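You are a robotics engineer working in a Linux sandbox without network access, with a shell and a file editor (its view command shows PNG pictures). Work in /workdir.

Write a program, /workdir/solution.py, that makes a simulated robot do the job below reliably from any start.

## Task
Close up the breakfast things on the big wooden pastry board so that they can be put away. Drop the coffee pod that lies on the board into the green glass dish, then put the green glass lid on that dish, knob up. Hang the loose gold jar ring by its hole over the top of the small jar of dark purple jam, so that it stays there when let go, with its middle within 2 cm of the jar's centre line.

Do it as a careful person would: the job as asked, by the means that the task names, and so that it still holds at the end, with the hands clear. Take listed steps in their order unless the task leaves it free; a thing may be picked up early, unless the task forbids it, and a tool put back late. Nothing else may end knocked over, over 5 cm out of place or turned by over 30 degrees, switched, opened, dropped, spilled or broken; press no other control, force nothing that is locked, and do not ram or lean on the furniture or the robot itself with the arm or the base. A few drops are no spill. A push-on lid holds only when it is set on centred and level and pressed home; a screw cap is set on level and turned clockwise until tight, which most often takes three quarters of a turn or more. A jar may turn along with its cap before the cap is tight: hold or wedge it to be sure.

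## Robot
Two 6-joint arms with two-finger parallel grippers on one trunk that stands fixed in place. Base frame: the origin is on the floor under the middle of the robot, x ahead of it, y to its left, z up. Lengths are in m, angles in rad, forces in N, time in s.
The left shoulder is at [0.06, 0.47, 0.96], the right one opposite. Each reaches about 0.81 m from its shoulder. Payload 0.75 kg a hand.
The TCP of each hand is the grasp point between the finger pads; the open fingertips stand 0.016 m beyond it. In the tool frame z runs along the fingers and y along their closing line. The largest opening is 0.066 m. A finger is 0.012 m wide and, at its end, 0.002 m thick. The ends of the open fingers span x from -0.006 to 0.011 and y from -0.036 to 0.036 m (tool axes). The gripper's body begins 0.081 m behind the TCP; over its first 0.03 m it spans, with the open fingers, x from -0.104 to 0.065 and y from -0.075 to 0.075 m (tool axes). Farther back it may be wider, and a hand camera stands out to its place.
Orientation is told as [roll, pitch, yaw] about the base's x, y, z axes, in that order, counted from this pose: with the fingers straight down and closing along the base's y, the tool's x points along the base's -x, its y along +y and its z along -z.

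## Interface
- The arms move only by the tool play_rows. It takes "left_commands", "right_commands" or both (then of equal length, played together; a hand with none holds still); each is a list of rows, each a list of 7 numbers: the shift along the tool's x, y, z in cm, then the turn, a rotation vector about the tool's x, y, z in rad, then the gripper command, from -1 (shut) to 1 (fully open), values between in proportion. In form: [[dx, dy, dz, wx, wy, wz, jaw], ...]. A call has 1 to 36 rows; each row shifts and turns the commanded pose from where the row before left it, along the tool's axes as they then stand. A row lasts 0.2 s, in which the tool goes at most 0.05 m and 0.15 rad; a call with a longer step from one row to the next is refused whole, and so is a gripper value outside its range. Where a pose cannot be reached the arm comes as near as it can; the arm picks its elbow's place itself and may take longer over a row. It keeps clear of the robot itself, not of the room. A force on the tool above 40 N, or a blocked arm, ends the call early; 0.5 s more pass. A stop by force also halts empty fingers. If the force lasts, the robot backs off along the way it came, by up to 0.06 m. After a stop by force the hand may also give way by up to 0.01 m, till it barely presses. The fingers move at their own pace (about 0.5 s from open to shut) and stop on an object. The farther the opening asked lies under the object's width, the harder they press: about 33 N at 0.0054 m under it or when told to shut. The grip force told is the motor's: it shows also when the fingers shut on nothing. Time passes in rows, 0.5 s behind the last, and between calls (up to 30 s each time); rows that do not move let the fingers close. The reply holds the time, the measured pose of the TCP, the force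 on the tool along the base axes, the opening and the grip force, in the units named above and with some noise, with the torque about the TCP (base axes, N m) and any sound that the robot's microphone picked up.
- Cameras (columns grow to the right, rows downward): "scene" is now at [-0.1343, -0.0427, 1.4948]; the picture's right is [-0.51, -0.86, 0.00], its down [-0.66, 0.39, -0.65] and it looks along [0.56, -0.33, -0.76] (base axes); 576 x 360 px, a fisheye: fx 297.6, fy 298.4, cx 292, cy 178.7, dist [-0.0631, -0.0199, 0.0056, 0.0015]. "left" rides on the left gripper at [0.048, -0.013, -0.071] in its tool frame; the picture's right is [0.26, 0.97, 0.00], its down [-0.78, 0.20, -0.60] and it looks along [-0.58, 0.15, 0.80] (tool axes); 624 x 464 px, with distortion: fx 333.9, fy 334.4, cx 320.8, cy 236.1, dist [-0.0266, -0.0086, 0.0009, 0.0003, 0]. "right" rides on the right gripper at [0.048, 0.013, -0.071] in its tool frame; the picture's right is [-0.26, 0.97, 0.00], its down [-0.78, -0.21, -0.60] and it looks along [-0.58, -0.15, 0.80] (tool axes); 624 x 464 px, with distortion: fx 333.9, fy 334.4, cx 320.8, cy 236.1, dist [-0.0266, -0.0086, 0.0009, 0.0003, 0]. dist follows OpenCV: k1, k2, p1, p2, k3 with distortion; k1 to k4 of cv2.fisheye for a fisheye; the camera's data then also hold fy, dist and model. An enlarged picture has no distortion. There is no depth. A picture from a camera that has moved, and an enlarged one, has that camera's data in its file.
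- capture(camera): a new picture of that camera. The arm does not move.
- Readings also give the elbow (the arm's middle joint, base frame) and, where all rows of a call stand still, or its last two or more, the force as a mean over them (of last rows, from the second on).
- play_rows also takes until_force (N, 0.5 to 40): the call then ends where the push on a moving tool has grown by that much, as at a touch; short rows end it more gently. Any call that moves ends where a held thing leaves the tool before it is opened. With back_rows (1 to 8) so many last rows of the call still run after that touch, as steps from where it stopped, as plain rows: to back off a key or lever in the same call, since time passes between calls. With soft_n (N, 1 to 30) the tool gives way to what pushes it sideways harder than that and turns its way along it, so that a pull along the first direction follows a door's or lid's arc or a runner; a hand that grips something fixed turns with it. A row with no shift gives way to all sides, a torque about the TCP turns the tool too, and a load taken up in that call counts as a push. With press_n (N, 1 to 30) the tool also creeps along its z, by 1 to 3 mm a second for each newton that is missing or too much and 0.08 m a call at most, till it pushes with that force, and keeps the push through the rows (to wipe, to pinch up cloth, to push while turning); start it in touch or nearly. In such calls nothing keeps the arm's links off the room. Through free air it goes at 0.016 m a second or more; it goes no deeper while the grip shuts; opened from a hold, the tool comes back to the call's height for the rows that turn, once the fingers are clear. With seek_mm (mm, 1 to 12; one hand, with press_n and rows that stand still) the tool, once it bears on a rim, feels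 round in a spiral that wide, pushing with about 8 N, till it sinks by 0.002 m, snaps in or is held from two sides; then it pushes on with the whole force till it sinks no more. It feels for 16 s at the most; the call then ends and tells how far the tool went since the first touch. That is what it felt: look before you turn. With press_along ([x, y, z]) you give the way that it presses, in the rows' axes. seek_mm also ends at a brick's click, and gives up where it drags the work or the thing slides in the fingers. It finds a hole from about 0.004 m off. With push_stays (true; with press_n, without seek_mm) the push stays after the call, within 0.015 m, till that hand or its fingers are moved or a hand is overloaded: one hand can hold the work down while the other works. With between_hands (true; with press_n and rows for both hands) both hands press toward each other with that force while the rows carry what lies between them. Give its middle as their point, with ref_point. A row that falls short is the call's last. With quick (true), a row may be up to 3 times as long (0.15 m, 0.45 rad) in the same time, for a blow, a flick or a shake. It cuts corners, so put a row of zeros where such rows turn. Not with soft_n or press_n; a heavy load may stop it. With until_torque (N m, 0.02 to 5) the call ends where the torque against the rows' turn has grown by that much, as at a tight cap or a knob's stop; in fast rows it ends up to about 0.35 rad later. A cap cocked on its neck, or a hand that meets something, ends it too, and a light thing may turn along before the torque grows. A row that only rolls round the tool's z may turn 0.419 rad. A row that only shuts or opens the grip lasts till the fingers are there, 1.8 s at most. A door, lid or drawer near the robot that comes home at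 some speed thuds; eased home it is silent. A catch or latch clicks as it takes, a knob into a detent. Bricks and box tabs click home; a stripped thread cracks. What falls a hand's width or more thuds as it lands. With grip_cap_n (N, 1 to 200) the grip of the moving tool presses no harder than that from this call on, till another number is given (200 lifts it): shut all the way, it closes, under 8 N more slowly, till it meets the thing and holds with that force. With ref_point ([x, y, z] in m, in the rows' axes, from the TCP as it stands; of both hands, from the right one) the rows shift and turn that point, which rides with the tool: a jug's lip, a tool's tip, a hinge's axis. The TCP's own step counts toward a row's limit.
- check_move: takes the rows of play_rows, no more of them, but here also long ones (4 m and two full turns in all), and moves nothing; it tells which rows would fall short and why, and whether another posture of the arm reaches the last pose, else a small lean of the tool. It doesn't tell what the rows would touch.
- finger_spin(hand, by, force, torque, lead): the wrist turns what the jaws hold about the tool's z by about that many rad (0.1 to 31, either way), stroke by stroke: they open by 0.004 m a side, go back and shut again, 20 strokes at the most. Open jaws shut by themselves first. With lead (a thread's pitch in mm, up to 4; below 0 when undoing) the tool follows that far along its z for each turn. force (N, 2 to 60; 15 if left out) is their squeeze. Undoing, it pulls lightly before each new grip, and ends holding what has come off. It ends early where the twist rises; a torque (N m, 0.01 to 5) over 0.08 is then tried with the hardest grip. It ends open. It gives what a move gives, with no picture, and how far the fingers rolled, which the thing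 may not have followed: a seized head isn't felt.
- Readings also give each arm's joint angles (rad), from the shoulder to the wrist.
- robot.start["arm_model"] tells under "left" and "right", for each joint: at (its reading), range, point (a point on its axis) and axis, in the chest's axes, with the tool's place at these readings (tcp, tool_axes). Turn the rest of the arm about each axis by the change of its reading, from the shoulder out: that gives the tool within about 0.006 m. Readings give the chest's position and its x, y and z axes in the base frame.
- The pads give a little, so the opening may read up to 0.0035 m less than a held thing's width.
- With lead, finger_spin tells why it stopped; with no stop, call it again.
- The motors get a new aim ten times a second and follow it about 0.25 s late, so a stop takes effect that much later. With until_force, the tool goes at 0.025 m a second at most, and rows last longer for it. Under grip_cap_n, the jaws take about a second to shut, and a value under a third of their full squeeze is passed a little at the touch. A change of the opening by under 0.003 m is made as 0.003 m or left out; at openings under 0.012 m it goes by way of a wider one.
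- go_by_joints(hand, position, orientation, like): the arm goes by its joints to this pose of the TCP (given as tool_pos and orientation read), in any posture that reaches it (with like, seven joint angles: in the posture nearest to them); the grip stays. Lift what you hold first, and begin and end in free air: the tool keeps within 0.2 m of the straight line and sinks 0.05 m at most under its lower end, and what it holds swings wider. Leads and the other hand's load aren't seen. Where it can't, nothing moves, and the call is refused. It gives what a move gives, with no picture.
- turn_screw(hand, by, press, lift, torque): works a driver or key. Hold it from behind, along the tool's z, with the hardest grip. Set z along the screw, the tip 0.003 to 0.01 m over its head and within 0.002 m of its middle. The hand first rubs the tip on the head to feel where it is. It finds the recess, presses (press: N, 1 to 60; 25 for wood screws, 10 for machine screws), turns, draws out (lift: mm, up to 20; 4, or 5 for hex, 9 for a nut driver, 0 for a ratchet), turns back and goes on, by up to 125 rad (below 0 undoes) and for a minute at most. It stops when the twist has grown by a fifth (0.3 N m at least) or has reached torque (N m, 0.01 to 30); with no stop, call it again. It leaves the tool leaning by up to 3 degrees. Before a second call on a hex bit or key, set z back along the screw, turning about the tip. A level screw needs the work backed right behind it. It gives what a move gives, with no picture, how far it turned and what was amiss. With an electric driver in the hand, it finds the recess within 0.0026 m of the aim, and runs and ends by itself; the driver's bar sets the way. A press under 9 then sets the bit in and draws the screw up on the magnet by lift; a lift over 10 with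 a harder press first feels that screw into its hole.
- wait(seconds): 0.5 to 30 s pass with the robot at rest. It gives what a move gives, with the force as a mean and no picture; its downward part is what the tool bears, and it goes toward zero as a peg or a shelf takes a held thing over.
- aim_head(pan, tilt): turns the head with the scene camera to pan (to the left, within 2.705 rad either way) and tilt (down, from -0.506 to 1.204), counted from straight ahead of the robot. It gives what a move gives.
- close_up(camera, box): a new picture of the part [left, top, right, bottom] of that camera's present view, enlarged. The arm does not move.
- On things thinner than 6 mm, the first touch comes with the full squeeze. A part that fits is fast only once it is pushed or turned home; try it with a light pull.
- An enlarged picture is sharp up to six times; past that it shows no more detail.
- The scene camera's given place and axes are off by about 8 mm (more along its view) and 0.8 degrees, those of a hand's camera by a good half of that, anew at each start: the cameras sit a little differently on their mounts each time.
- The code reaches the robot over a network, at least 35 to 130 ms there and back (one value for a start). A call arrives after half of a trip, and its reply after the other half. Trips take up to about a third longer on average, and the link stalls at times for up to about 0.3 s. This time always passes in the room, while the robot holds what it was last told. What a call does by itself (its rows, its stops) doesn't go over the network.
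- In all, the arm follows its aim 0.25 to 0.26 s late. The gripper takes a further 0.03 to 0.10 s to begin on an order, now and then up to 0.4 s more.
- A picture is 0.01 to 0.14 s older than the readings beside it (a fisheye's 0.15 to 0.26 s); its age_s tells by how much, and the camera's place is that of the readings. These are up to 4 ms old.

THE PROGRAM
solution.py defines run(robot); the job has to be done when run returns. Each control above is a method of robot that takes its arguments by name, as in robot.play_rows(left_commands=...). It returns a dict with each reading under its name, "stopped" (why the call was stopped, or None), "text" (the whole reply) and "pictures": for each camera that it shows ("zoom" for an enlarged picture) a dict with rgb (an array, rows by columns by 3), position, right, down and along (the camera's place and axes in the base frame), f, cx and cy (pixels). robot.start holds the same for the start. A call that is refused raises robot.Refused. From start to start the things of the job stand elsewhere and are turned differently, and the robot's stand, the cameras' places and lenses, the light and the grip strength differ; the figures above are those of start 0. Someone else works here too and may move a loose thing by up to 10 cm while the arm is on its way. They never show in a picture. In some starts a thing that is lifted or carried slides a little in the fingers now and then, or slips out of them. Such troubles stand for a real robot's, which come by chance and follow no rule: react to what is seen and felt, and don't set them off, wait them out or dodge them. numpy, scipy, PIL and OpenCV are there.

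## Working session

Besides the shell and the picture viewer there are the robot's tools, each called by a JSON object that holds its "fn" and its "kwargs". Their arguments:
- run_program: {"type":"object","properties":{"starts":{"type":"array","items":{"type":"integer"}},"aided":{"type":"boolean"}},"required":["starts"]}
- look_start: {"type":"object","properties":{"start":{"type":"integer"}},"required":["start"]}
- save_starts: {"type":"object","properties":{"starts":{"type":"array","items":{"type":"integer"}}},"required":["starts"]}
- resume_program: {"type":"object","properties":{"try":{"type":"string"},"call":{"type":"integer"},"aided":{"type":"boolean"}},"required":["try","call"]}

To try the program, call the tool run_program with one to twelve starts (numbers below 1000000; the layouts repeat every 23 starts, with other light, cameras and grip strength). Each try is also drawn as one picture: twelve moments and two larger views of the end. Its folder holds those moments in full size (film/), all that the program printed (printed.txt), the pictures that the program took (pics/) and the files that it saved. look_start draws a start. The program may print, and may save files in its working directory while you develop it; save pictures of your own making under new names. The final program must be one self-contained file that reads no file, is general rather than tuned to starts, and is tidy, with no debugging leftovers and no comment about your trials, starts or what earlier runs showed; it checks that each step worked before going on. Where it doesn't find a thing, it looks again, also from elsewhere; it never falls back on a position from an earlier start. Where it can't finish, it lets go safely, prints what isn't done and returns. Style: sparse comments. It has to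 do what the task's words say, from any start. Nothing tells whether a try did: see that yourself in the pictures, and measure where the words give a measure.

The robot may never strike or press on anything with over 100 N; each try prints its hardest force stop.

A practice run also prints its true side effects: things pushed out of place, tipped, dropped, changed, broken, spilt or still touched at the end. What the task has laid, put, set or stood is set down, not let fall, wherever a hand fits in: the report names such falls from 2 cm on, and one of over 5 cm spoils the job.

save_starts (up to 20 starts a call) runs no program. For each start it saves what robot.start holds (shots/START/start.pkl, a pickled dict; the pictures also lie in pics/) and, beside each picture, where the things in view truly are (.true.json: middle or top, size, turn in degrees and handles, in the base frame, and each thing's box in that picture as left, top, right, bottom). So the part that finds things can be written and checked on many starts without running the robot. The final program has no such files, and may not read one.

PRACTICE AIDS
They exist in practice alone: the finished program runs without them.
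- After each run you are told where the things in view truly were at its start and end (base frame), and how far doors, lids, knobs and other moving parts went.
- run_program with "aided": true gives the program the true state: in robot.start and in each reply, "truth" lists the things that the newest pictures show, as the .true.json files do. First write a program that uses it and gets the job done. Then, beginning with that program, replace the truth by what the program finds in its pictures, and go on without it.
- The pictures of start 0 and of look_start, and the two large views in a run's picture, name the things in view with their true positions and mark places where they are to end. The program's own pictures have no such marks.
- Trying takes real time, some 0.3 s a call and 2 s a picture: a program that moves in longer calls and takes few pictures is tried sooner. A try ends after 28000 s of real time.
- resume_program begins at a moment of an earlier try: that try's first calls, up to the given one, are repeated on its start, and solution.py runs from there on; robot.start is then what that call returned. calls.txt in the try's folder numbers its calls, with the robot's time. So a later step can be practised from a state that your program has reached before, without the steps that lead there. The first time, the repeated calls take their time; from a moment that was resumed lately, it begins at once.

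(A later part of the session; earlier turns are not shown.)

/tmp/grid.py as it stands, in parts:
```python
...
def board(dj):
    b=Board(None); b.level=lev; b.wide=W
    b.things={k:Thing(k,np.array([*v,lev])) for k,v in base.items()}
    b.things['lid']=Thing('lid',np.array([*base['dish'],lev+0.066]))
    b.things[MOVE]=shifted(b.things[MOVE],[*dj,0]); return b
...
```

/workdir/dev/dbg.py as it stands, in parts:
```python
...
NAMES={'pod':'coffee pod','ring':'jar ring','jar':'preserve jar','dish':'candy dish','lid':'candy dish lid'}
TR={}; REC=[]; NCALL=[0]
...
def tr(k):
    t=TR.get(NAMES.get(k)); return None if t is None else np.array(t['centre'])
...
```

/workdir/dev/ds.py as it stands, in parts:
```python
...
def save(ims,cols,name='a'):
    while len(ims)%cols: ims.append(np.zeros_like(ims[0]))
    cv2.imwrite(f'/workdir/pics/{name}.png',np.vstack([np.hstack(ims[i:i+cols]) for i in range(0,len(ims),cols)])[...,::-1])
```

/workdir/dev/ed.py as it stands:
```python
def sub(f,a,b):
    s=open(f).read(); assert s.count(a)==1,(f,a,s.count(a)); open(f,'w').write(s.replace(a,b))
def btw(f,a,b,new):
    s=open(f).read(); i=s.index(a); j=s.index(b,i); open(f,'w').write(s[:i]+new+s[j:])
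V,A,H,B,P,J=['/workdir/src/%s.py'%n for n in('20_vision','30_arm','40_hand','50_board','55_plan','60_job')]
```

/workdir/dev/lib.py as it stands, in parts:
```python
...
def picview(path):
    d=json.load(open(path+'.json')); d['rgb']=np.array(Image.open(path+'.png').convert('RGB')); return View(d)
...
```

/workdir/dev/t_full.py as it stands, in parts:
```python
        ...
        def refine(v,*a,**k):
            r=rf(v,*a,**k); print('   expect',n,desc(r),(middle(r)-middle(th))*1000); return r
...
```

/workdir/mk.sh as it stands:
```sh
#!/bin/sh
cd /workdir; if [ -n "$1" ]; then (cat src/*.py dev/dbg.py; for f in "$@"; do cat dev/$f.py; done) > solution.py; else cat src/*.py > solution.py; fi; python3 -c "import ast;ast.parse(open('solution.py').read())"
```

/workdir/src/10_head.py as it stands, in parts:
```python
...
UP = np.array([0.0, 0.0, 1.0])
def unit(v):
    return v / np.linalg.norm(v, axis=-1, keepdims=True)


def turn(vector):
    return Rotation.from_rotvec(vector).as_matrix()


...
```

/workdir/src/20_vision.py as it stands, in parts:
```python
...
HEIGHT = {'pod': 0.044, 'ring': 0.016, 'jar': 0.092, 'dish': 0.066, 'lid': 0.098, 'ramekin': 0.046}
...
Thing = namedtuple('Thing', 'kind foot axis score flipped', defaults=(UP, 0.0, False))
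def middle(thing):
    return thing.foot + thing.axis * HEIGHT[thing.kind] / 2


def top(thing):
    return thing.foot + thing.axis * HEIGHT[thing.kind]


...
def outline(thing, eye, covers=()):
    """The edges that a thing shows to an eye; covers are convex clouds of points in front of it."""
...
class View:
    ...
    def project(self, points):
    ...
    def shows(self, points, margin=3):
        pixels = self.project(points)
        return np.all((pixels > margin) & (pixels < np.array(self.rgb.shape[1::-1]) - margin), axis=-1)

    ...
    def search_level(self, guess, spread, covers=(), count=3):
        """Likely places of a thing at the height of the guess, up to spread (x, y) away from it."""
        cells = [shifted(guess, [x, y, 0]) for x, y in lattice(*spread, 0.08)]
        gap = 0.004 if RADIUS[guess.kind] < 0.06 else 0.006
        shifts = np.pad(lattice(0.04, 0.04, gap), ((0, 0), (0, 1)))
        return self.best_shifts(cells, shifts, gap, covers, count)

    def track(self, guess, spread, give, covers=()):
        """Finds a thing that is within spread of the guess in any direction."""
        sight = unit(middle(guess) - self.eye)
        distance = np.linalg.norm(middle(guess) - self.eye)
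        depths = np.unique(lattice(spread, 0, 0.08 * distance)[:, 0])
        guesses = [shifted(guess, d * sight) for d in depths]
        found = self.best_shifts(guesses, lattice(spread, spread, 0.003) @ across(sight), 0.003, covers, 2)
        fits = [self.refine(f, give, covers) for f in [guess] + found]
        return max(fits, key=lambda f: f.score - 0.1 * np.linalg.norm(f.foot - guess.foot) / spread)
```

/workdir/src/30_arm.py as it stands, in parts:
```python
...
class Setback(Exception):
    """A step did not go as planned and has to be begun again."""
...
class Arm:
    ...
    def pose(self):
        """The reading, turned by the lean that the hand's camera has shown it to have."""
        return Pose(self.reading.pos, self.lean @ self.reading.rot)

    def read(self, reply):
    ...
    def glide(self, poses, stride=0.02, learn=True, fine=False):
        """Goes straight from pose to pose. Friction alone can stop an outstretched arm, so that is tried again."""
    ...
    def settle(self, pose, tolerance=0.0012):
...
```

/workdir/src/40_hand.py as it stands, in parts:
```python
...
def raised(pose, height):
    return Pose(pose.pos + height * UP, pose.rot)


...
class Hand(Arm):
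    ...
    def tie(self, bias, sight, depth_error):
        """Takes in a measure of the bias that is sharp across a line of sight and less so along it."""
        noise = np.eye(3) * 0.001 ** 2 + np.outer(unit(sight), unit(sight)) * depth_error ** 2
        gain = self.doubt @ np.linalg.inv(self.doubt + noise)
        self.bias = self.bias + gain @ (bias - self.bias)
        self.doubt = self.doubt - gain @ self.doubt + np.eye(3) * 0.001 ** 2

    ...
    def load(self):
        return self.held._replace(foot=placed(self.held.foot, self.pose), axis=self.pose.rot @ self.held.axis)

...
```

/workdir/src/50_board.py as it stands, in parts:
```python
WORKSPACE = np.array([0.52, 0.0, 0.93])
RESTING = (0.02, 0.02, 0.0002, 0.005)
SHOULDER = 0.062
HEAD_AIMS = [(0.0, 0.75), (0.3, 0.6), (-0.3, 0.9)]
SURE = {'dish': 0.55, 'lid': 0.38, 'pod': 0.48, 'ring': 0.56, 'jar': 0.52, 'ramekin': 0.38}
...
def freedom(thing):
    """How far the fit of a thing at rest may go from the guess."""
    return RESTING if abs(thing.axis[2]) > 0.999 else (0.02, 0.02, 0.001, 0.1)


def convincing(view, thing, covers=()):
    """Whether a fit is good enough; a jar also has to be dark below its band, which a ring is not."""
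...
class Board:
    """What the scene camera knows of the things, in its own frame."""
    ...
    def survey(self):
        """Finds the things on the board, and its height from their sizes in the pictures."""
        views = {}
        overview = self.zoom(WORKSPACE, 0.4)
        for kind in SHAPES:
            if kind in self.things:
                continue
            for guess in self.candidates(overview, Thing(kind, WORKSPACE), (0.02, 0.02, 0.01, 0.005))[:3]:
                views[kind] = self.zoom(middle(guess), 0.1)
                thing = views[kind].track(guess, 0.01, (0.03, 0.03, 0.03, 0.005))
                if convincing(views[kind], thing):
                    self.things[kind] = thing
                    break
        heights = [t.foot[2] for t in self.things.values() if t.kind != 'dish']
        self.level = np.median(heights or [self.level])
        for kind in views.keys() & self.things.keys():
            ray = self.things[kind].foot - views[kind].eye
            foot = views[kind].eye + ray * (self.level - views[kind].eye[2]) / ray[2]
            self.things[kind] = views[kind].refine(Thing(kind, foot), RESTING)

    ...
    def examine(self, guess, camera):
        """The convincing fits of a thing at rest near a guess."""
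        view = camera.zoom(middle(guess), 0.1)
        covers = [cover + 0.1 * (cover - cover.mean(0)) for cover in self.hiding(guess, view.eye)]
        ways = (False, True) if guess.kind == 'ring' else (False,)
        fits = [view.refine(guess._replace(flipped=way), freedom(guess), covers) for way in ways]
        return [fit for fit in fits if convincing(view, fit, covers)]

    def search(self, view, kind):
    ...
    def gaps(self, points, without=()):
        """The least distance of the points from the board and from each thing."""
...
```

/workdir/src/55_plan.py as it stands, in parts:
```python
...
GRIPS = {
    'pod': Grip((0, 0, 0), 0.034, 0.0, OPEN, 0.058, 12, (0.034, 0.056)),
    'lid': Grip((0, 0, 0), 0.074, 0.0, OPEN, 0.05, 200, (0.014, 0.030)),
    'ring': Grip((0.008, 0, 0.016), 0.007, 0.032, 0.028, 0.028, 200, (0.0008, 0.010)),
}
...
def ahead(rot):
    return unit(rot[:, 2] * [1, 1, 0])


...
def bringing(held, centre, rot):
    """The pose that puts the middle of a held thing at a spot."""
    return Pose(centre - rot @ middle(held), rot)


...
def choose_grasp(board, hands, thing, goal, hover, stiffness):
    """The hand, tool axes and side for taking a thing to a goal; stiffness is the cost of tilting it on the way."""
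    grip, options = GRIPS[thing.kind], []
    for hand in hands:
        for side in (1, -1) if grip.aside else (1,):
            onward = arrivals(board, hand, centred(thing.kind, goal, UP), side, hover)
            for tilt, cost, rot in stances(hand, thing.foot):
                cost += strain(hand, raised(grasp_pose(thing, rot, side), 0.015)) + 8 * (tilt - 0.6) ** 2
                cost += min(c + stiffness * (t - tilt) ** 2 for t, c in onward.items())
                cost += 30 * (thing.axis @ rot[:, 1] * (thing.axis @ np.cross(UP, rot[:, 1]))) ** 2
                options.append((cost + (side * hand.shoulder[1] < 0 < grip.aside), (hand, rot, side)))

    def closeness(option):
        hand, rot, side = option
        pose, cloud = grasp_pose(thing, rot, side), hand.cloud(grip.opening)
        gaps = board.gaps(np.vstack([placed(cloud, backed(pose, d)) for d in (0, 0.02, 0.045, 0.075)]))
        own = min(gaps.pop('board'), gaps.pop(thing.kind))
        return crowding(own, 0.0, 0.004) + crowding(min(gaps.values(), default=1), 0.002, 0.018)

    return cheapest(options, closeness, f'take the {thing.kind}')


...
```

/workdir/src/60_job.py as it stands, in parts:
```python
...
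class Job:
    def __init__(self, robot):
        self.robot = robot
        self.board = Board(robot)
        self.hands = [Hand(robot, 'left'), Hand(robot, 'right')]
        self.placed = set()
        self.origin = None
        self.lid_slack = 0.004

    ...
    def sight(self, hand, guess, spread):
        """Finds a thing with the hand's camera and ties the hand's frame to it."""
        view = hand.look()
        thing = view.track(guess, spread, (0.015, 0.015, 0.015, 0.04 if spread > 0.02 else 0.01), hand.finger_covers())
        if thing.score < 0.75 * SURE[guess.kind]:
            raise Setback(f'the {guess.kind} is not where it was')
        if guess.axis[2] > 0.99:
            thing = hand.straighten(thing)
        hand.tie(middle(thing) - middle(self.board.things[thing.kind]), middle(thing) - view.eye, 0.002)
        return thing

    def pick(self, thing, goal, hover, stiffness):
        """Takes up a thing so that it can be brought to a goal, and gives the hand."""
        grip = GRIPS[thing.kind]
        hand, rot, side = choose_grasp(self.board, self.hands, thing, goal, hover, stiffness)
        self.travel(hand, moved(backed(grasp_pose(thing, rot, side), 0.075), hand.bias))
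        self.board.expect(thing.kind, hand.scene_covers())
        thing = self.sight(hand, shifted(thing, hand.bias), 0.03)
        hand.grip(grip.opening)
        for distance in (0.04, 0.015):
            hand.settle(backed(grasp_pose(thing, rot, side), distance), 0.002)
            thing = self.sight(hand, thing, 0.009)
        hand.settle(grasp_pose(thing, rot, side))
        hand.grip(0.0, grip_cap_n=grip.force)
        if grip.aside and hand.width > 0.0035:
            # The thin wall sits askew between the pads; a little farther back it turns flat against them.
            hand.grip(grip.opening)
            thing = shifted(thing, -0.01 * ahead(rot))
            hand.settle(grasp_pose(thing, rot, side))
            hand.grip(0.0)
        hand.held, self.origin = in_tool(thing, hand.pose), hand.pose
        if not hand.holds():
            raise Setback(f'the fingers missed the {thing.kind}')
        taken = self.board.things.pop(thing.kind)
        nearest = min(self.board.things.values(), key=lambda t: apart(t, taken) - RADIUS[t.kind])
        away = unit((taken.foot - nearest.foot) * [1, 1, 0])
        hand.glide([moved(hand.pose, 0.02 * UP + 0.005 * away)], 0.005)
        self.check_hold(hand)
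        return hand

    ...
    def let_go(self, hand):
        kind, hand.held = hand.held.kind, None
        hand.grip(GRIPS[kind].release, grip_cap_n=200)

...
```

View /workdir/runs/083_start151/film.png

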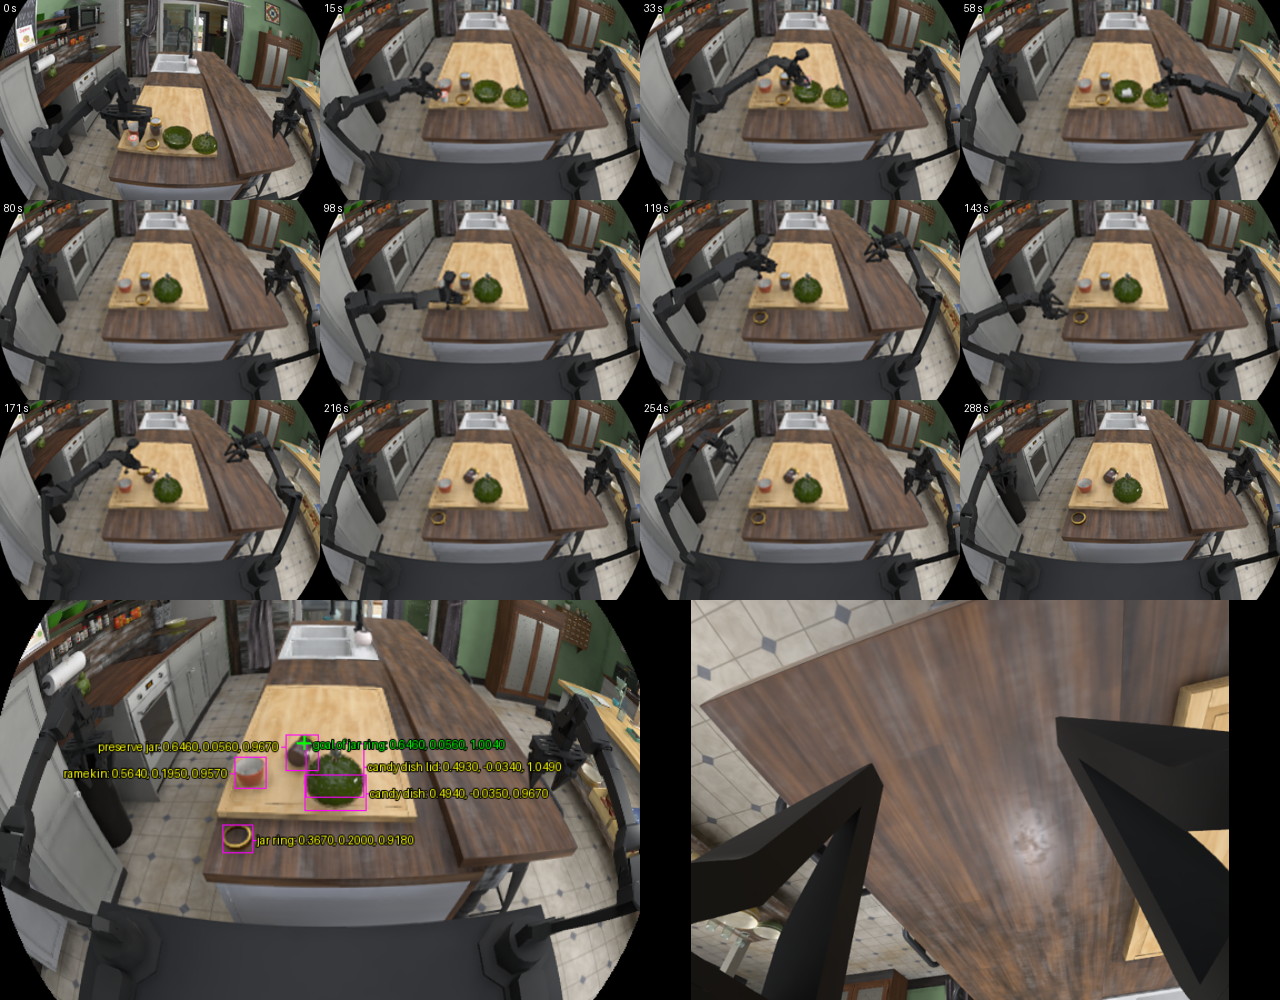

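```bash
cd /workdir && ls runs/083_start151/pics | grep png | sed 's/_zoom.png//; s/.png//' | tr '\n' ' '; echo; sed -n 100,235p runs/083_start151/calls.txt | awk '{printf "%s:%s:%s ", $1,$2,substr($4,1,2)}'
```

```text
000_left 000_right 000_scene 003_left 006_right 010_scene 011 012 013 014 015 016 017 018 019 020 021 022 023 028 029_left 032_left 035_left 040_left 044_left 045 046 055 056 057 058 059 060 061 062 063 064 065 069 070_right 073_right 076_right 080_right 085_right 086 087 098 099 100 101 105 106_left 109_left 112_left 121_left 125_right 126 127 128 129 134_left 147 148 150 151 152 153 154 160 161_left 166_left 168_left 179_left 183_right 184 185 186 187 194_left 195 196 214 215 216 217 218 219 220 221 222 224_left 225 226 227 228 229 230 231 232 233 234 238_right 239 240 241 242 243 244 245 246 247 248 249 251 252 253 254 255 256 257 258 259 262_left 263 264 265 266 267 268 269 270 271 272 273 277_right 278 279 280 281 282 283 284 285 286 287 289 290 291 292 293 294 295 296 297 299_left 300 301 302 303 304 305 306 307 309 312_right 313 314 315 316 317 318 319 320 321 322 324 326 327 328 329 330 331 332 333 335_left 336 337 338 339 340 341 342 343 344 345 346 350_right 351 352 353 354 355 356 357 358 359 360 362 363 
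100:95.1:pl 101:97.0:pl 102:98.2:pl 103:99.2:pl 104:100.2:pl 105:102.0:pl 106:102.1:ca 107:106.5:pl 108:107.5:pl 109:107.6:ca 110:107.8:cl 111:108.0:cl 112:108.1:cl 113:108.3:cl 114:111.1:pl 115:112.1:pl 116:113.1:pl 117:113.2:ca 118:115.5:pl 119:116.9:pl 120:119.3:pl 121:123.1:pl 122:123.9:go 123:125.4:pl 124:127.8:pl 125:132.6:pl 126:133.5:go 127:134.3:pl 128:134.4:cl 129:134.6:cl 130:134.8:cl 131:134.9:cl 132:135.1:cl 133:135.6:cl 134:135.7:cl 135:139.5:pl 136:140.5:pl 137:141.5:pl 138:142.5:pl 139:142.8:cl 140:142.9:ca 141:144.2:pl 142:146.2:pl 143:147.2:pl 144:148.2:pl 145:148.3:ca 146:149.8:pl 147:149.9:ca 148:151.2:pl 149:152.2:pl 150:153.6:pl 151:154.8:pl 152:155.8:pl 153:156.8:pl 154:157.9:pl 155:159.7:pl 156:159.8:ca 157:164.2:pl 158:165.2:pl 159:166.2:pl 160:166.3:ca 161:166.6:cl 162:166.7:cl 163:166.9:cl 164:167.0:cl 165:170.6:pl 166:171.6:pl 167:172.6:pl 168:173.6:pl 169:174.6:pl 170:174.7:ca 171:174.9:cl 172:175.1:cl 173:178.1:pl 174:180.7:pl 175:181.9:pl 176:182.9:pl 177:184.6:pl 178:186.4:pl 179:188.8:pl 180:193.7:pl 181:194.5:go 182:195.9:pl 183:198.3:pl 184:202.7:pl 185:203.6:go 186:204.4:pl 187:204.6:cl 188:204.7:cl 189:204.9:cl 190:205.0:cl 191:205.2:cl 192:205.8:cl 193:206.0:cl 194:206.1:cl 195:206.3:cl 196:209.9:pl 197:210.0:ca 198:210.3:cl 199:210.4:cl 200:210.6:cl 201:210.9:cl 202:211.1:cl 203:211.2:cl 204:211.4:cl 205:212.1:cl 206:212.2:cl 207:212.4:cl 208:216.1:pl 209:219.7:pl 210:219.8:ca 211:220.1:cl 212:220.2:cl 213:220.3:cl 214:220.5:cl 215:220.6:cl 216:220.8:cl 217:220.9:cl 218:221.6:cl 219:221.7:cl 220:221.9:cl 221:222.0:cl 222:225.7:pl 223:225.8:cl 224:225.9:cl 225:226.1:cl 226:226.3:cl 227:226.4:cl 228:227.0:cl 229:227.2:cl 230:227.3:cl 231:227.5:cl 232:231.1:pl 233:231.2:ca 234:231.4:cl 235:231.6:cl 
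```

```bash
cd /workdir && python3 - <<'EOF'
import json
for r,n in (('083_start151','194'),('082_start147',None),('083_start154',None)):
    import glob
    fs=sorted(glob.glob(f'runs/{r}/pics/*_left.json'))
    f=[x for x in fs if n and n in x.split('/')[-1]] or fs[-1:]
    print(f[0],json.load(open(f[0]))['position'],json.load(open(f[0]))['along'])
EOF
cat > /tmp/e.py <<'EOF'
exec(open('/workdir/dev/ed.py').read())
sub(J,"""        hand.tie(middle(thing) - middle(self.board.things[thing.kind]), middle(thing) - view.eye, 0.002)
""","""        known = middle(self.board.things[thing.kind])
        ray = unit(known - self.board.wide.eye)
        beyond = (middle(thing) - hand.bias - known) @ ray
        if thing.kind in self.handled and beyond > 0.015:
            # It has fallen off the board, and so lies farther from the scene camera than was thought.
            known = known + beyond * ray
        hand.tie(middle(thing) - known, middle(thing) - view.eye, 0.002)
""")
sub(J,"        self.placed = set()\n","        self.handled, self.placed = set(), set()\n")
sub(J,"        taken = self.board.things.pop(thing.kind)\n","        self.handled.add(thing.kind)\n        taken = self.board.things.pop(thing.kind)\n")
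EOF
python3 /tmp/e.py && cat > dev/t_off.py <<'EOF'
_ji=Job.__init__
def ji(self,robot):
    _ji(self,robot); self.handled.add('ring')
Job.__init__=ji
_si=Job.sight; O=sys.stdout
def si(self,hand,guess,spread):
    b=hand.bias; t=_si(self,hand,guess,spread); k=middle(self.board.things[t.kind])
    print('raw',(middle(t)-k)*1000,'beyond %.0f'%(1000*(middle(t)-b-k)@unit(k-self.board.wide.eye)),'bias',hand.bias*1000,file=O); return t
Job.sight=si
_br=Job.bring
def br(self,hand,*a):
    r=_br(self,hand,*a); print('brought',hand.bias*1000,(tr('ring')-tr('jar'))*1000,file=O); return r
Job.bring=br
EOF
./mk.sh t_full t_only t_off && echo ok
```

```text
runs/083_start151/pics/194_left.json [0.536, 0.1576, 1.071] [0.8197, -0.5608, -0.1159]
runs/082_start147/pics/144_left.json [0.5331, 0.1734, 1.0791] [0.747, -0.6647, -0.0097]
runs/083_start154/pics/142_left.json [0.5005, 0.1436, 1.1031] [0.8193, -0.5579, -0.1323]
ok
```

{"fn": "resume_program", "kwargs": {"try": "083_start151", "call": 127, "aided": true}}

```text
start 151: the program ran to its end; ended at 229 s after 101 calls; force stops 0; side effects: preserve tipped; preserve was pushed out of place; picture: runs/084_start151/film.png
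truly, at the start (base frame, m): coffee pod middle [0.474, 0.185, 0.956], turned 0.0 degrees; candy dish middle [0.494, -0.035, 0.967], turned 0.0 degrees; candy dish lid middle [0.494, -0.185, 0.983], turned 0.0 degrees; jar ring middle [0.476, 0.09, 0.942], turned 0.0 degrees; preserve jar middle [0.569, 0.08, 0.98], turned 0.0 degrees; ramekin middle [0.564, 0.195, 0.957], turned 0.0 degrees
truly, at the end (base frame, m): candy dish middle [0.494, -0.035, 0.967], turned 0.0 degrees; candy dish lid middle [0.493, -0.034, 1.049], turned 34.0 degrees; jar ring middle [0.366, 0.2, 0.918], turned 9.0 degrees; preserve jar middle [0.646, 0.055, 0.967], turned 69.0 degrees; ramekin middle [0.564, 0.195, 0.957], turned 0.0 degrees
truly, parts that move: island top drawer slides from 0 (shut) to 410 (open) mm: 0 at the start, 0 to 0 on the way, 0 at the end
raw [  3.3  -6.7 -22.5] beyond 17 bias [ -7.4 -10.7  -9.8]
raw [  2.3  -4.1 -19. ] beyond 15 bias [ -0.6  -7.2 -16.4]
raw [  2.7  -4.2 -19. ] beyond 5 bias [  1.6  -5.7 -18.1]
o6.7 o8.5 SB 49 the jar has been moved
END [-280.  145.  -49.] 0 | None
SB 77 the lid cannot be seen from the side
SB 89 the lid cannot be seen from the side
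SB 99 the jar was not found
END [-280.  145.  -49.] 0 | None
Not done
```

```bash
cd /workdir && cat dev/lib.py; cat > /tmp/h.py <<'EOF'
import glob,json,sys
from PIL import Image
exec(''.join(open(f).read() for f in sorted(glob.glob('/workdir/src/*.py'))))
def V(f):
    d=json.load(open(f[:-4]+'.json')); d['rgb']=np.array(Image.open(f).convert('RGB')); return d
class R:
    def __init__(s,run): s.fs=iter(sorted(glob.glob(run+'/pics/*_zoom.png')))
    def close_up(s,**k): return {'pictures':{'zoom':V(next(s.fs))}}
def one(run):
    b=Board(R(run)); b.wide=View(V(run+'/pics/010_scene.png')); b.survey(); out={}
    zs=sorted(glob.glob(run+'/pics/*_zoom.png'))[7:13]
    for k in ('pod','ring','lid'):
        t=b.things[k]; v=min((View(V(f)) for f in zs),key=lambda v:np.linalg.norm(v.project(middle(t))-np.array(v.rgb.shape[:2])/2))
        f=v.track(t,0.01,(0.03,0.03,0.03,0.005)); out[k]=round((f.foot[2]-b.level)*1000)
    if '151' in run:
        for n in (154,160,221,222,258,259):
            v=View(V(f'{run}/pics/{n}_zoom.png')); g=Thing('ring',np.array([0.36,0.2,b.level]))
            if not v.shows(middle(g)): continue
            g=v.refine(v.search_level(g,(0,0),(),1)[0],RESTING); f=v.track(g,0.01,(0.03,0.03,0.03,0.005)); f2=v.refine(g,(0.03,0.03,0.03,0.005))
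            print(n,v.focal[0],g.foot,round(g.score,2),round((f.foot[2]-b.level)*1000),round(f.score,2),round((f2.foot[2]-b.level)*1000))
    return out
from multiprocessing import Pool
res=Pool(6).map(one,sorted(glob.glob('/workdir/runs/08[23]_*')+glob.glob('/workdir/runs/074_*')))
for k in res[0]: print(k,sorted(r[k] for r in res))
EOF
python3 /tmp/h.py
```

```text
import sys,glob,json,pickle
from PIL import Image
exec(''.join(open(f).read() for f in sorted(glob.glob('/workdir/src/*.py'))))
np.set_printoptions(precision=1,suppress=True,linewidth=200)
def picview(path):
    d=json.load(open(path+'.json')); d['rgb']=np.array(Image.open(path+'.png').convert('RGB')); return View(d)
def recview(z):
    v=View.__new__(View); v.__dict__.update(z['pic']); v.rgb=z['rgb']; v.layers={}; return v
def desc(t): return f"{t.kind} foot={t.foot*1000} ax={t.axis[:2]*57.3} sc={t.score:.2f}"
160 1560.7 [0.36499863 0.19107098 0.92984746] 0.67 -18 0.86 -18
259 1530.9 [0.36005304 0.20111814 0.92984448] 0.65 -18 0.88 -18
pod [0, 0, 1, 1, 1, 1, 2, 2, 2, 2, 2, 2, 2, 2, 2, 2, 2, 2, 2, 2, 3, 3, 3, 3, 3, 3, 3, 4, 4, 4, 4, 5, 5, 5, 5, 5]
ring [-1, -1, 0, 0, 1, 1, 2, 2, 2, 2, 2, 2, 2, 2, 3, 3, 3, 3, 3, 3, 3, 3, 3, 3, 3, 4, 4, 4, 4, 4, 4, 4, 5, 5, 5, 5]
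lid [-8, -6, -6, -4, -4, -4, -3, -3, -3, -3, -2, -2, -2, -2, -2, -1, -1, -1, -1, -1, -1, 0, 0, 0, 0, 0, 0, 0, 0, 0, 0, 0, 2, 2, 3, 4]
```

```bash
cd /workdir && cp bak/src_082/*.py src/ && cat > /tmp/e.py <<'EOF'
exec(open('/workdir/dev/ed.py').read())
sub(B,"""        return [fit for fit in fits if convincing(view, fit, covers)]
""","""        if guess.kind in ('pod', 'ring'):
            # One that looks too small for its place has fallen off the board.
            sized = [view.refine(fit, (*ANYWHERE[:3], freedom(guess)[3]), covers) for fit in fits]
            fits += [fit for fit in sized if middle(fit)[2] < middle(guess)[2] - 0.011]
        return [fit for fit in fits if convincing(view, fit, covers)]
""")
sub(B,"RESTING = (0.02, 0.02, 0.0002, 0.005)\n","RESTING = (0.02, 0.02, 0.0002, 0.005)\nANYWHERE = (0.03, 0.03, 0.03, 0.005)\n")
sub(B,"track(guess, 0.01, (0.03, 0.03, 0.03, 0.005))","track(guess, 0.01, ANYWHERE)")
sub(P,"""    grip, options = GRIPS[thing.kind], []
    for hand in hands:""","""    grip, options = GRIPS[thing.kind], []
    sunk = max(0, board.level + HEIGHT[thing.kind] / 2 - middle(thing)[2])
    for hand in hands:""")
sub(P,"own = min(gaps.pop('board'), gaps.pop(thing.kind))","own = min(gaps.pop('board') + sunk, gaps.pop(thing.kind))")
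EOF
python3 /tmp/e.py && sed -i '1,4d' dev/t_off.py && ./mk.sh t_full t_only t_off && echo ok
```

```text
ok
```

{"fn": "resume_program", "kwargs": {"try": "083_start151", "call": 127, "aided": true}}

```text
start 151: the program ran to its end; ended at 267 s after 120 calls; force stops 0; side effects: none; picture: runs/085_start151/film.png
truly, at the start (base frame, m): coffee pod middle [0.474, 0.185, 0.956], turned 0.0 degrees; candy dish middle [0.494, -0.035, 0.967], turned 0.0 degrees; candy dish lid middle [0.494, -0.185, 0.983], turned 0.0 degrees; jar ring middle [0.476, 0.09, 0.942], turned 0.0 degrees; preserve jar middle [0.569, 0.08, 0.98], turned 0.0 degrees; ramekin middle [0.564, 0.195, 0.957], turned 0.0 degrees
truly, at the end (base frame, m): candy dish middle [0.494, -0.035, 0.967], turned 0.0 degrees; candy dish lid middle [0.493, -0.034, 1.049], turned 34.0 degrees; jar ring middle [0.58, 0.081, 1.004], turned 72.0 degrees; preserve jar middle [0.578, 0.079, 0.98], turned -9.0 degrees; ramekin middle [0.564, 0.195, 0.957], turned 0.0 degrees
truly, parts that move: island top drawer slides from 0 (shut) to 410 (open) mm: 0 at the start, 0 to 0 on the way, 0 at the end
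raw [-11.4 -11.   -2.7] beyond -8 bias [-11.3 -10.8  -2.7]
raw [-11.  -10.5  -2.8] beyond 0 bias [-11.1 -10.6  -2.8]
raw [-11.1 -10.3  -2.8] beyond 0 bias [-11.1 -10.4  -2.8]
o8.6 o10.8 brought [-12.9  -8.6   0.3] [ 2. -2. 85.]
-1,1,-3|5 h -6,-1 t44 b0.81; o10.8 -1,2,-4|7 h -7,-1 t38 b0.96; o10.6 -1,2,-6|1 h -6,-5 t36 b1.02; END [ 2.  2. 24.] 0 | [-0. -0. 24.] 2 0.82
Done
```

```bash
cd /workdir && cat > /tmp/h2.py <<'EOF'
exec(open('/tmp/h.py').read().split('def one')[0])
def one(run):
    b=Board(R(run)); b.wide=View(V(run+'/pics/010_scene.png')); b.survey(); out=[]
    for f in sorted(glob.glob(run+'/pics/*_zoom.png'))[7:]:
        v=View(V(f))
        for k in ('pod','ring'):
            t=b.things[k]
            if v.focal[0]>1000 and v.eye[2]>1.4 and np.linalg.norm(v.project(middle(t))-np.array(v.rgb.shape[:2])/2)<25:
                class C: zoom=lambda *a: v
                fits=b.examine(t,C)
                if fits: out.append(round(1000*(max(fits,key=lambda f:f.score-0.05*f.flipped).foot[2]-b.level)))
    return out
from multiprocessing import Pool
res=sum(Pool(6).map(one,sorted(glob.glob('/workdir/runs/08[23]_*')+glob.glob('/workdir/runs/07[34]_*'))),[])
print(len(res),min(res),max(res))
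EOF
python3 /tmp/h2.py; ls runs/083_start173/pics | grep png | sed 's/_zoom.png//; s/.png//' | head -70 | tr '\n' ' '; grep -n -i stop runs/083_start173/calls.txt | head; cat dev/t_drop.py | head -40; python3 - <<'EOF'
from PIL import Image
import glob
fs=sorted(glob.glob('/workdir/runs/083_start173/pics/*_left.png'))[2:10]; print(fs)
im=Image.new('RGB',(1280,480))
for i,f in enumerate(fs): im.paste(Image.open(f).resize((320,240)),(320*(i%4),240*(i//4)))
im.save('/workdir/pics/a.png')
EOF
```

```text
344 0 0
000_left 000_right 000_scene 003_left 006_right 010_scene 011 012 013 014 015 016 017 018 019 020 021 022 023 027_left 030_left 033_left 039 040 041 042 043 044 045 046 047 048 049 050 051 055_left 058_left 061_left 067 068 069 070 071 072 073 074 075 076 077 078 079 083_left 086_left 089_left 094_left 102_left 103 105 114 115 116 117 118 119 120 121 122 123 124 128 _bring=Job.bring; DONE=[]
def _fbring(self,hand,target,*a):
    p=_bring(self,hand,target,*a)
    if target=='jar' and not DONE:
        DONE.append(1); rng=np.random.default_rng()
        off=np.append(rng.normal(0,0.008,2)+[-0.012,-0.02],0)
        hand.glide([Pose(hand.pose.pos+off,turn(0.25*ahead(p.rot))@hand.pose.rot)]); self.let_go(hand); self.robot.wait(seconds=2)
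        raise Setback('DROP')
    return p
Job.bring=_fbring
['/workdir/runs/083_start173/pics/027_left.png', '/workdir/runs/083_start173/pics/030_left.png', '/workdir/runs/083_start173/pics/033_left.png', '/workdir/runs/083_start173/pics/055_left.png', '/workdir/runs/083_start173/pics/058_left.png', '/workdir/runs/083_start173/pics/061_left.png', '/workdir/runs/083_start173/pics/083_left.png', '/workdir/runs/083_start173/pics/086_left.png']
```

View /workdir/pics/a.png

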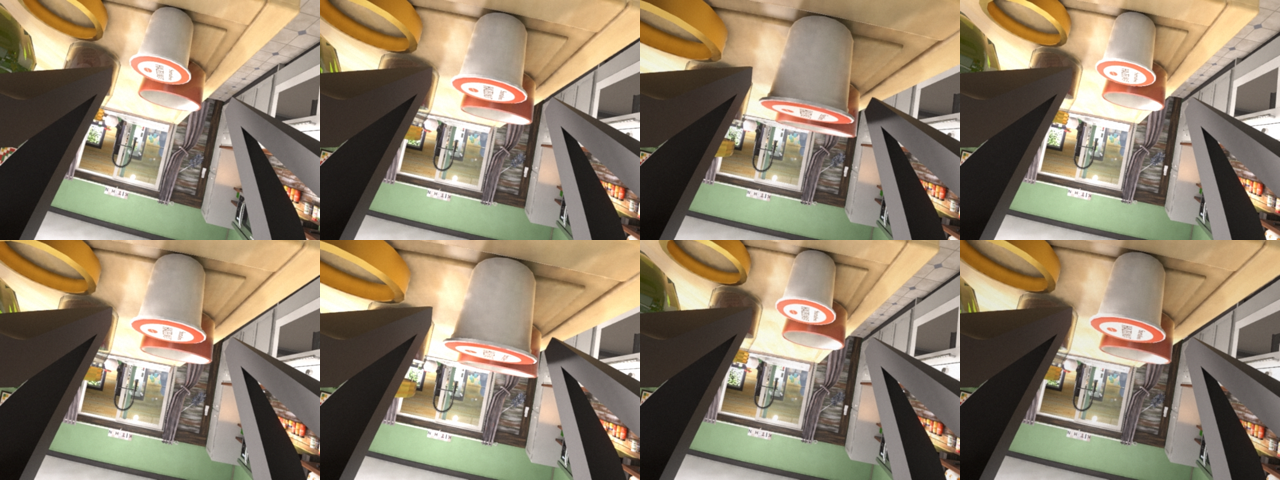

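```bash
cd /workdir && cat > /tmp/h3.py <<'EOF'
exec(open('/workdir/dev/lib.py').read())
im=Image.new('RGB',(1248,464))
for run,seqs in (('083_start173',[(27,30,33),(55,58,61),(83,86,89)]),('083_start150',None),('083_start157',None)):
    if seqs is None: seqs=[[int(f.split('/')[-1][:3]) for f in sorted(glob.glob(f'runs/{run}/pics/*_left.png'))[2:5]]]
    for j,seq in enumerate(seqs):
        t=Thing('pod',np.array([0.555,0.159 if '157' in run else 0.226,0.934])); out=[]
        for i,n in enumerate(seq):
            v=picview(f'runs/{run}/pics/{n:03d}_left'); g=t
            t=v.track(g,0.009 if i else 0.03,(0.015,0.015,0.015,0.01 if i else 0.04))
            out.append('%.2f d%s el%.2f'%(t.score,((t.foot-g.foot)*1000).round(),unit(v.eye-top(t))@t.axis))
            if i==2 and '173' in run and j<2:
                a=v.rgb.copy()
                for p in v.project(outline(t,v.eye).points): cv2.circle(a,tuple(int(x) for x in p),2,(0,255,0),-1)
                im.paste(Image.fromarray(a),(624*j,0))
        print(run,*out)
im.save('pics/a.png')
EOF
python3 /tmp/h3.py
```

```text
083_start173 0.71 d[-7.  1.  0.] el0.35 0.73 d[ 0. -1.  0.] el0.26 0.35 d[ 8.  0. -7.] el0.19
083_start173 0.70 d[-6.  0.  1.] el0.35 0.72 d[ 0. -0. -1.] el0.25 0.35 d[ 8.  1. -7.] el0.19
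083_start173 0.71 d[-6.  0.  1.] el0.35 0.72 d[ 0. -1. -1.] el0.26 0.64 d[ 0. -0. -1.] el0.14
083_start150 0.65 d[ 1. -2.  2.] el0.25 0.71 d[2. 0. 0.] el0.27 0.73 d[ 0. -0. -0.] el0.17
083_start157 0.69 d[-0. 11.  1.] el0.15 0.64 d[ 3. -1. -0.] el-0.00 0.64 d[ 2. -0. -0.] el-0.11
```

View /workdir/pics/a.png

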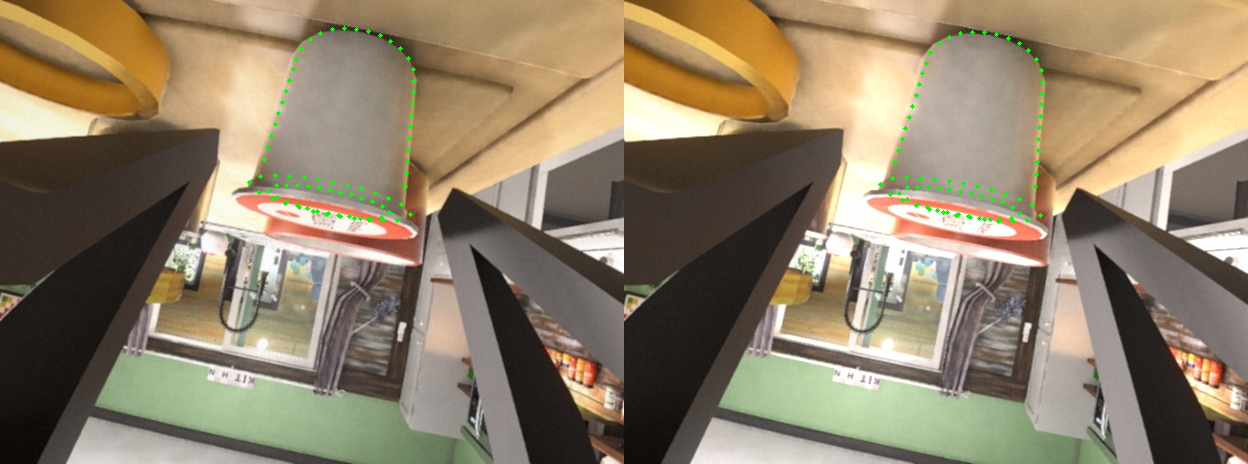

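```bash
cd /workdir && cat > /tmp/e.py <<'EOF'
exec(open('/workdir/dev/ed.py').read())
sub(V,"""        fits = [self.refine(f, give, covers) for f in [guess] + found]
""","""        fits = [self.refine(f, give, covers) for f in [guess] + found] + [self.refine(guess, give, covers, (2, 2, 2))]
""")
EOF
python3 /tmp/e.py && python3 /tmp/h3.py && cat > dev/t_drop2.py <<'EOF'
_pick=Job.pick; DONE=[]
def _fpick(self,thing,*a):
    hand=_pick(self,thing,*a)
    if thing.kind in('pod','ring') and thing.kind not in DONE:
        DONE.append(thing.kind); rng=np.random.default_rng(); d=self.board.things['dish'].foot
        to=np.array([d[0]-0.135,d[1]+(0.12 if thing.kind=='pod' else 0.2)+rng.normal(0,0.03),self.board.level+0.03])
        hand.glide([raised(hand.pose,0.04)]); hand.settle(bringing(hand.held,to+hand.bias+0.02*UP,hand.pose.rot),0.005)
        hand.settle(bringing(hand.held,to+hand.bias-0.015*UP,turn((0.9 if thing.kind=='pod' else 0)*ahead(hand.pose.rot))@hand.pose.rot),0.005)
        self.let_go(hand); self.robot.wait(seconds=2)
        raise Setback('DROP')
    return hand
Job.pick=_fpick
_find=Board.find; O=sys.stdout
def find(s,k,cam):
    r=_find(s,k,cam)
    if k in DONE and k in s.things and tr(k) is not None and abs(tr(k)[2]-0.95)>0.012 and tr(k)[2]<1: print(k,r,((middle(s.things[k])-middle(s.things['jar'])-tr(k)+tr('jar'))*1000).round(),tr(k)[2],TR[NAMES[k]]['tilt'],file=O)
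    return r
Board.find=find
EOF
./mk.sh t_full t_drop2 && echo ok
```

```text
083_start173 0.71 d[-7.  1.  0.] el0.35 0.73 d[ 0. -1.  0.] el0.26 0.58 d[ 2. -0. -3.] el0.15
083_start173 0.70 d[-6.  0.  1.] el0.35 0.72 d[ 0. -0. -1.] el0.25 0.58 d[ 2.  0. -3.] el0.16
083_start173 0.71 d[-6.  0.  1.] el0.35 0.72 d[ 0. -1. -1.] el0.26 0.63 d[ 0. -0. -1.] el0.14
083_start150 0.65 d[ 1. -2.  2.] el0.25 0.71 d[2. 0. 0.] el0.27 0.73 d[ 0. -0. -0.] el0.17
083_start157 0.69 d[-0. 11.  1.] el0.15 0.64 d[ 3. -1. -0.] el-0.00 0.64 d[ 2. -0. -0.] el-0.11
ok
```

{"fn": "run_program", "kwargs": {"starts": [13,11,0,4], "aided": true}}

```text
start 13: the program ran to its end; ended at 231 s after 219 calls; force stops 0; side effects: none; picture: runs/086_start13/film.png
truly, at the start (base frame, m): coffee pod middle [0.474, 0.185, 0.956], turned 0.0 degrees; candy dish middle [0.494, -0.035, 0.967], turned 0.0 degrees; candy dish lid middle [0.494, -0.185, 0.983], turned 0.0 degrees; jar ring middle [0.476, 0.09, 0.942], turned 0.0 degrees; preserve jar middle [0.569, 0.08, 0.98], turned 0.0 degrees; ramekin middle [0.564, 0.195, 0.957], turned 0.0 degrees
truly, at the end (base frame, m): candy dish middle [0.494, -0.035, 0.967], turned 0.0 degrees; candy dish lid middle [0.494, -0.036, 1.049], turned 19.0 degrees; jar ring middle [0.576, 0.08, 1.004], turned 20.0 degrees; preserve jar middle [0.573, 0.079, 0.98], turned -7.0 degrees; ramekin middle [0.564, 0.195, 0.957], turned 0.0 degrees
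truly, parts that move: island top drawer slides from 0 (shut) to 410 (open) mm: 0 at the start, 0 to 0 on the way, 0 at the end
SB 41 DROP
pod True [-2. -1.  2.] 0.932 0
o7.4 SB 152 DROP
END [-209.   75.  -62.] 0 | None
ring True [-6. -1.  7.] 0.918 0
o7.2 o6.7 0,1,-5|0 h -6,-5 t48 b0.75; END [ 3.  1. 24.] 0 | [ 0.  0. 24.] 1 0.80
Done.

start 11: the program ran to its end; ended at 258 s after 310 calls; force stops 1, the hardest at 40 N; side effects: jar band on the floor; picture: runs/086_start11/film.png
truly, at the start (base frame, m): coffee pod middle [0.489, 0.185, 0.956], turned 0.0 degrees; candy dish middle [0.509, -0.035, 0.967], turned 0.0 degrees; candy dish lid middle [0.509, -0.185, 0.983], turned 0.0 degrees; jar ring middle [0.491, 0.09, 0.942], turned 0.0 degrees; preserve jar middle [0.584, 0.08, 0.98], turned 0.0 degrees; ramekin middle [0.579, 0.195, 0.957], turned 0.0 degrees
truly, at the end (base frame, m): candy dish middle [0.509, -0.035, 0.967], turned 0.0 degrees; candy dish lid middle [0.509, -0.033, 1.049], turned 32.0 degrees; preserve jar middle [0.584, 0.08, 0.98], turned 0.0 degrees; ramekin middle [0.579, 0.195, 0.957], turned 0.0 degrees
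truly, parts that move: island top drawer slides from 0 (shut) to 410 (open) mm: 0 at the start, 0 to 0 on the way, 0 at the end
SB 44 DROP
pod True [-4. -2.  5.] 0.932 0
SB 165 the left arm was stopped: stopped in row 1 (left hand): the force on the tool passed its limit at 40 N (the re
END [-718.  202. -968.] 177 | None
FIND scene False [-719.  202. -972.] 180
FIND left False [-719.  202. -972.] 180
FIND right False [-719.  202. -972.] 180
SB 197 the ring was not found
END [-719.  202. -972.] 180 | None
FIND scene False [-719.  202. -972.] 180
FIND left False [-719.  202. -972.] 180
FIND right False [-719.  202. -972.] 180
SB 226 the ring was not found
END [-719.  202. -972.] 180 | None
FIND scene False [-719.  202. -972.] 180
FIND left False [-719.  202. -972.] 180
FIND right False [-719.  202. -972.] 180
SB 253 the ring was not found
END [-719.  202. -972.] 180 | None
FIND scene False [-719.  202. -972.] 180
FIND left False [-719.  202. -972.] 180
FIND right False [-719.  202. -972.] 180
SB 280 the ring was not found
END [-719.  202. -972.] 180 | None
FIND scene False [-719.  202. -972.] 180
FIND left False [-719.  202. -972.] 180
FIND right False [-719.  202. -972.] 180
SB 308 the ring was not found
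END [-719.  202. -972.] 180 | None
Not done: ring onto jar

start 0: the program ran to its end; ended at 250 s after 228 calls; force stops 0; side effects: none; picture: runs/086_start0/film.png
truly, at the start (base frame, m): coffee pod middle [0.485, 0.135, 0.956], turned 0.0 degrees; candy dish middle [0.505, -0.085, 0.967], turned 0.0 degrees; candy dish lid middle [0.505, -0.235, 0.983], turned 0.0 degrees; jar ring middle [0.487, 0.04, 0.942], turned 0.0 degrees; preserve jar middle [0.58, 0.03, 0.98], turned 0.0 degrees
truly, at the end (base frame, m): candy dish middle [0.505, -0.085, 0.967], turned 0.0 degrees; candy dish lid middle [0.506, -0.083, 1.049], turned 36.0 degrees; jar ring middle [0.583, 0.03, 1.004], turned 24.0 degrees; preserve jar middle [0.58, 0.03, 0.98], turned -2.0 degrees
truly, parts that move: island top drawer slides from 0 (shut) to 410 (open) mm: 0 at the start, 0 to 0 on the way, 0 at the end
SB 42 DROP
pod True [-3.  3.  6.] 0.932 0
o6.9 SB 159 DROP
END [-214.   74.  -62.] 0 | None
ring True [-8.  2. 10.] 0.918 0
o6.8 o6.5 0,1,-6|1 h -7,-6 t54 b0.53; END [ 3.  0. 24.] 0 | [ 0. -0. 24.] 1 0.79
Done.

start 4: the program ran to its end; ended at 228 s after 225 calls; force stops 0; side effects: none; picture: runs/086_start4/film.png
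truly, at the start (base frame, m): coffee pod middle [0.459, 0.135, 0.956], turned 0.0 degrees; candy dish middle [0.479, -0.085, 0.967], turned 0.0 degrees; candy dish lid middle [0.479, -0.235, 0.983], turned 0.0 degrees; jar ring middle [0.461, 0.04, 0.942], turned 0.0 degrees; preserve jar middle [0.554, 0.03, 0.98], turned 0.0 degrees; ramekin middle [0.549, 0.145, 0.957], turned 0.0 degrees
truly, at the end (base frame, m): candy dish middle [0.48, -0.086, 0.967], turned 2.0 degrees; candy dish lid middle [0.482, -0.085, 1.049], turned 38.0 degrees; jar ring middle [0.561, 0.031, 1.004], turned 17.0 degrees; preserve jar middle [0.558, 0.03, 0.98], turned -6.0 degrees
truly, parts that move: island top drawer slides from 0 (shut) to 410 (open) mm: 0 at the start, 0 to 0 on the way, 0 at the end
SB 42 DROP
pod True [-4. -0.  7.] 0.932 0
o8.3 SB 158 DROP
END [-209.   87.  -62.] 0 | None
ring True [-6.  0.  8.] 0.918 0
o7.2 o6.8 1,2,-5|0 h -8,-5 t54 b0.56; END [ 3.  1. 24.] 0 | [ 0.  0. 25.] 1 0.80
Done.
```

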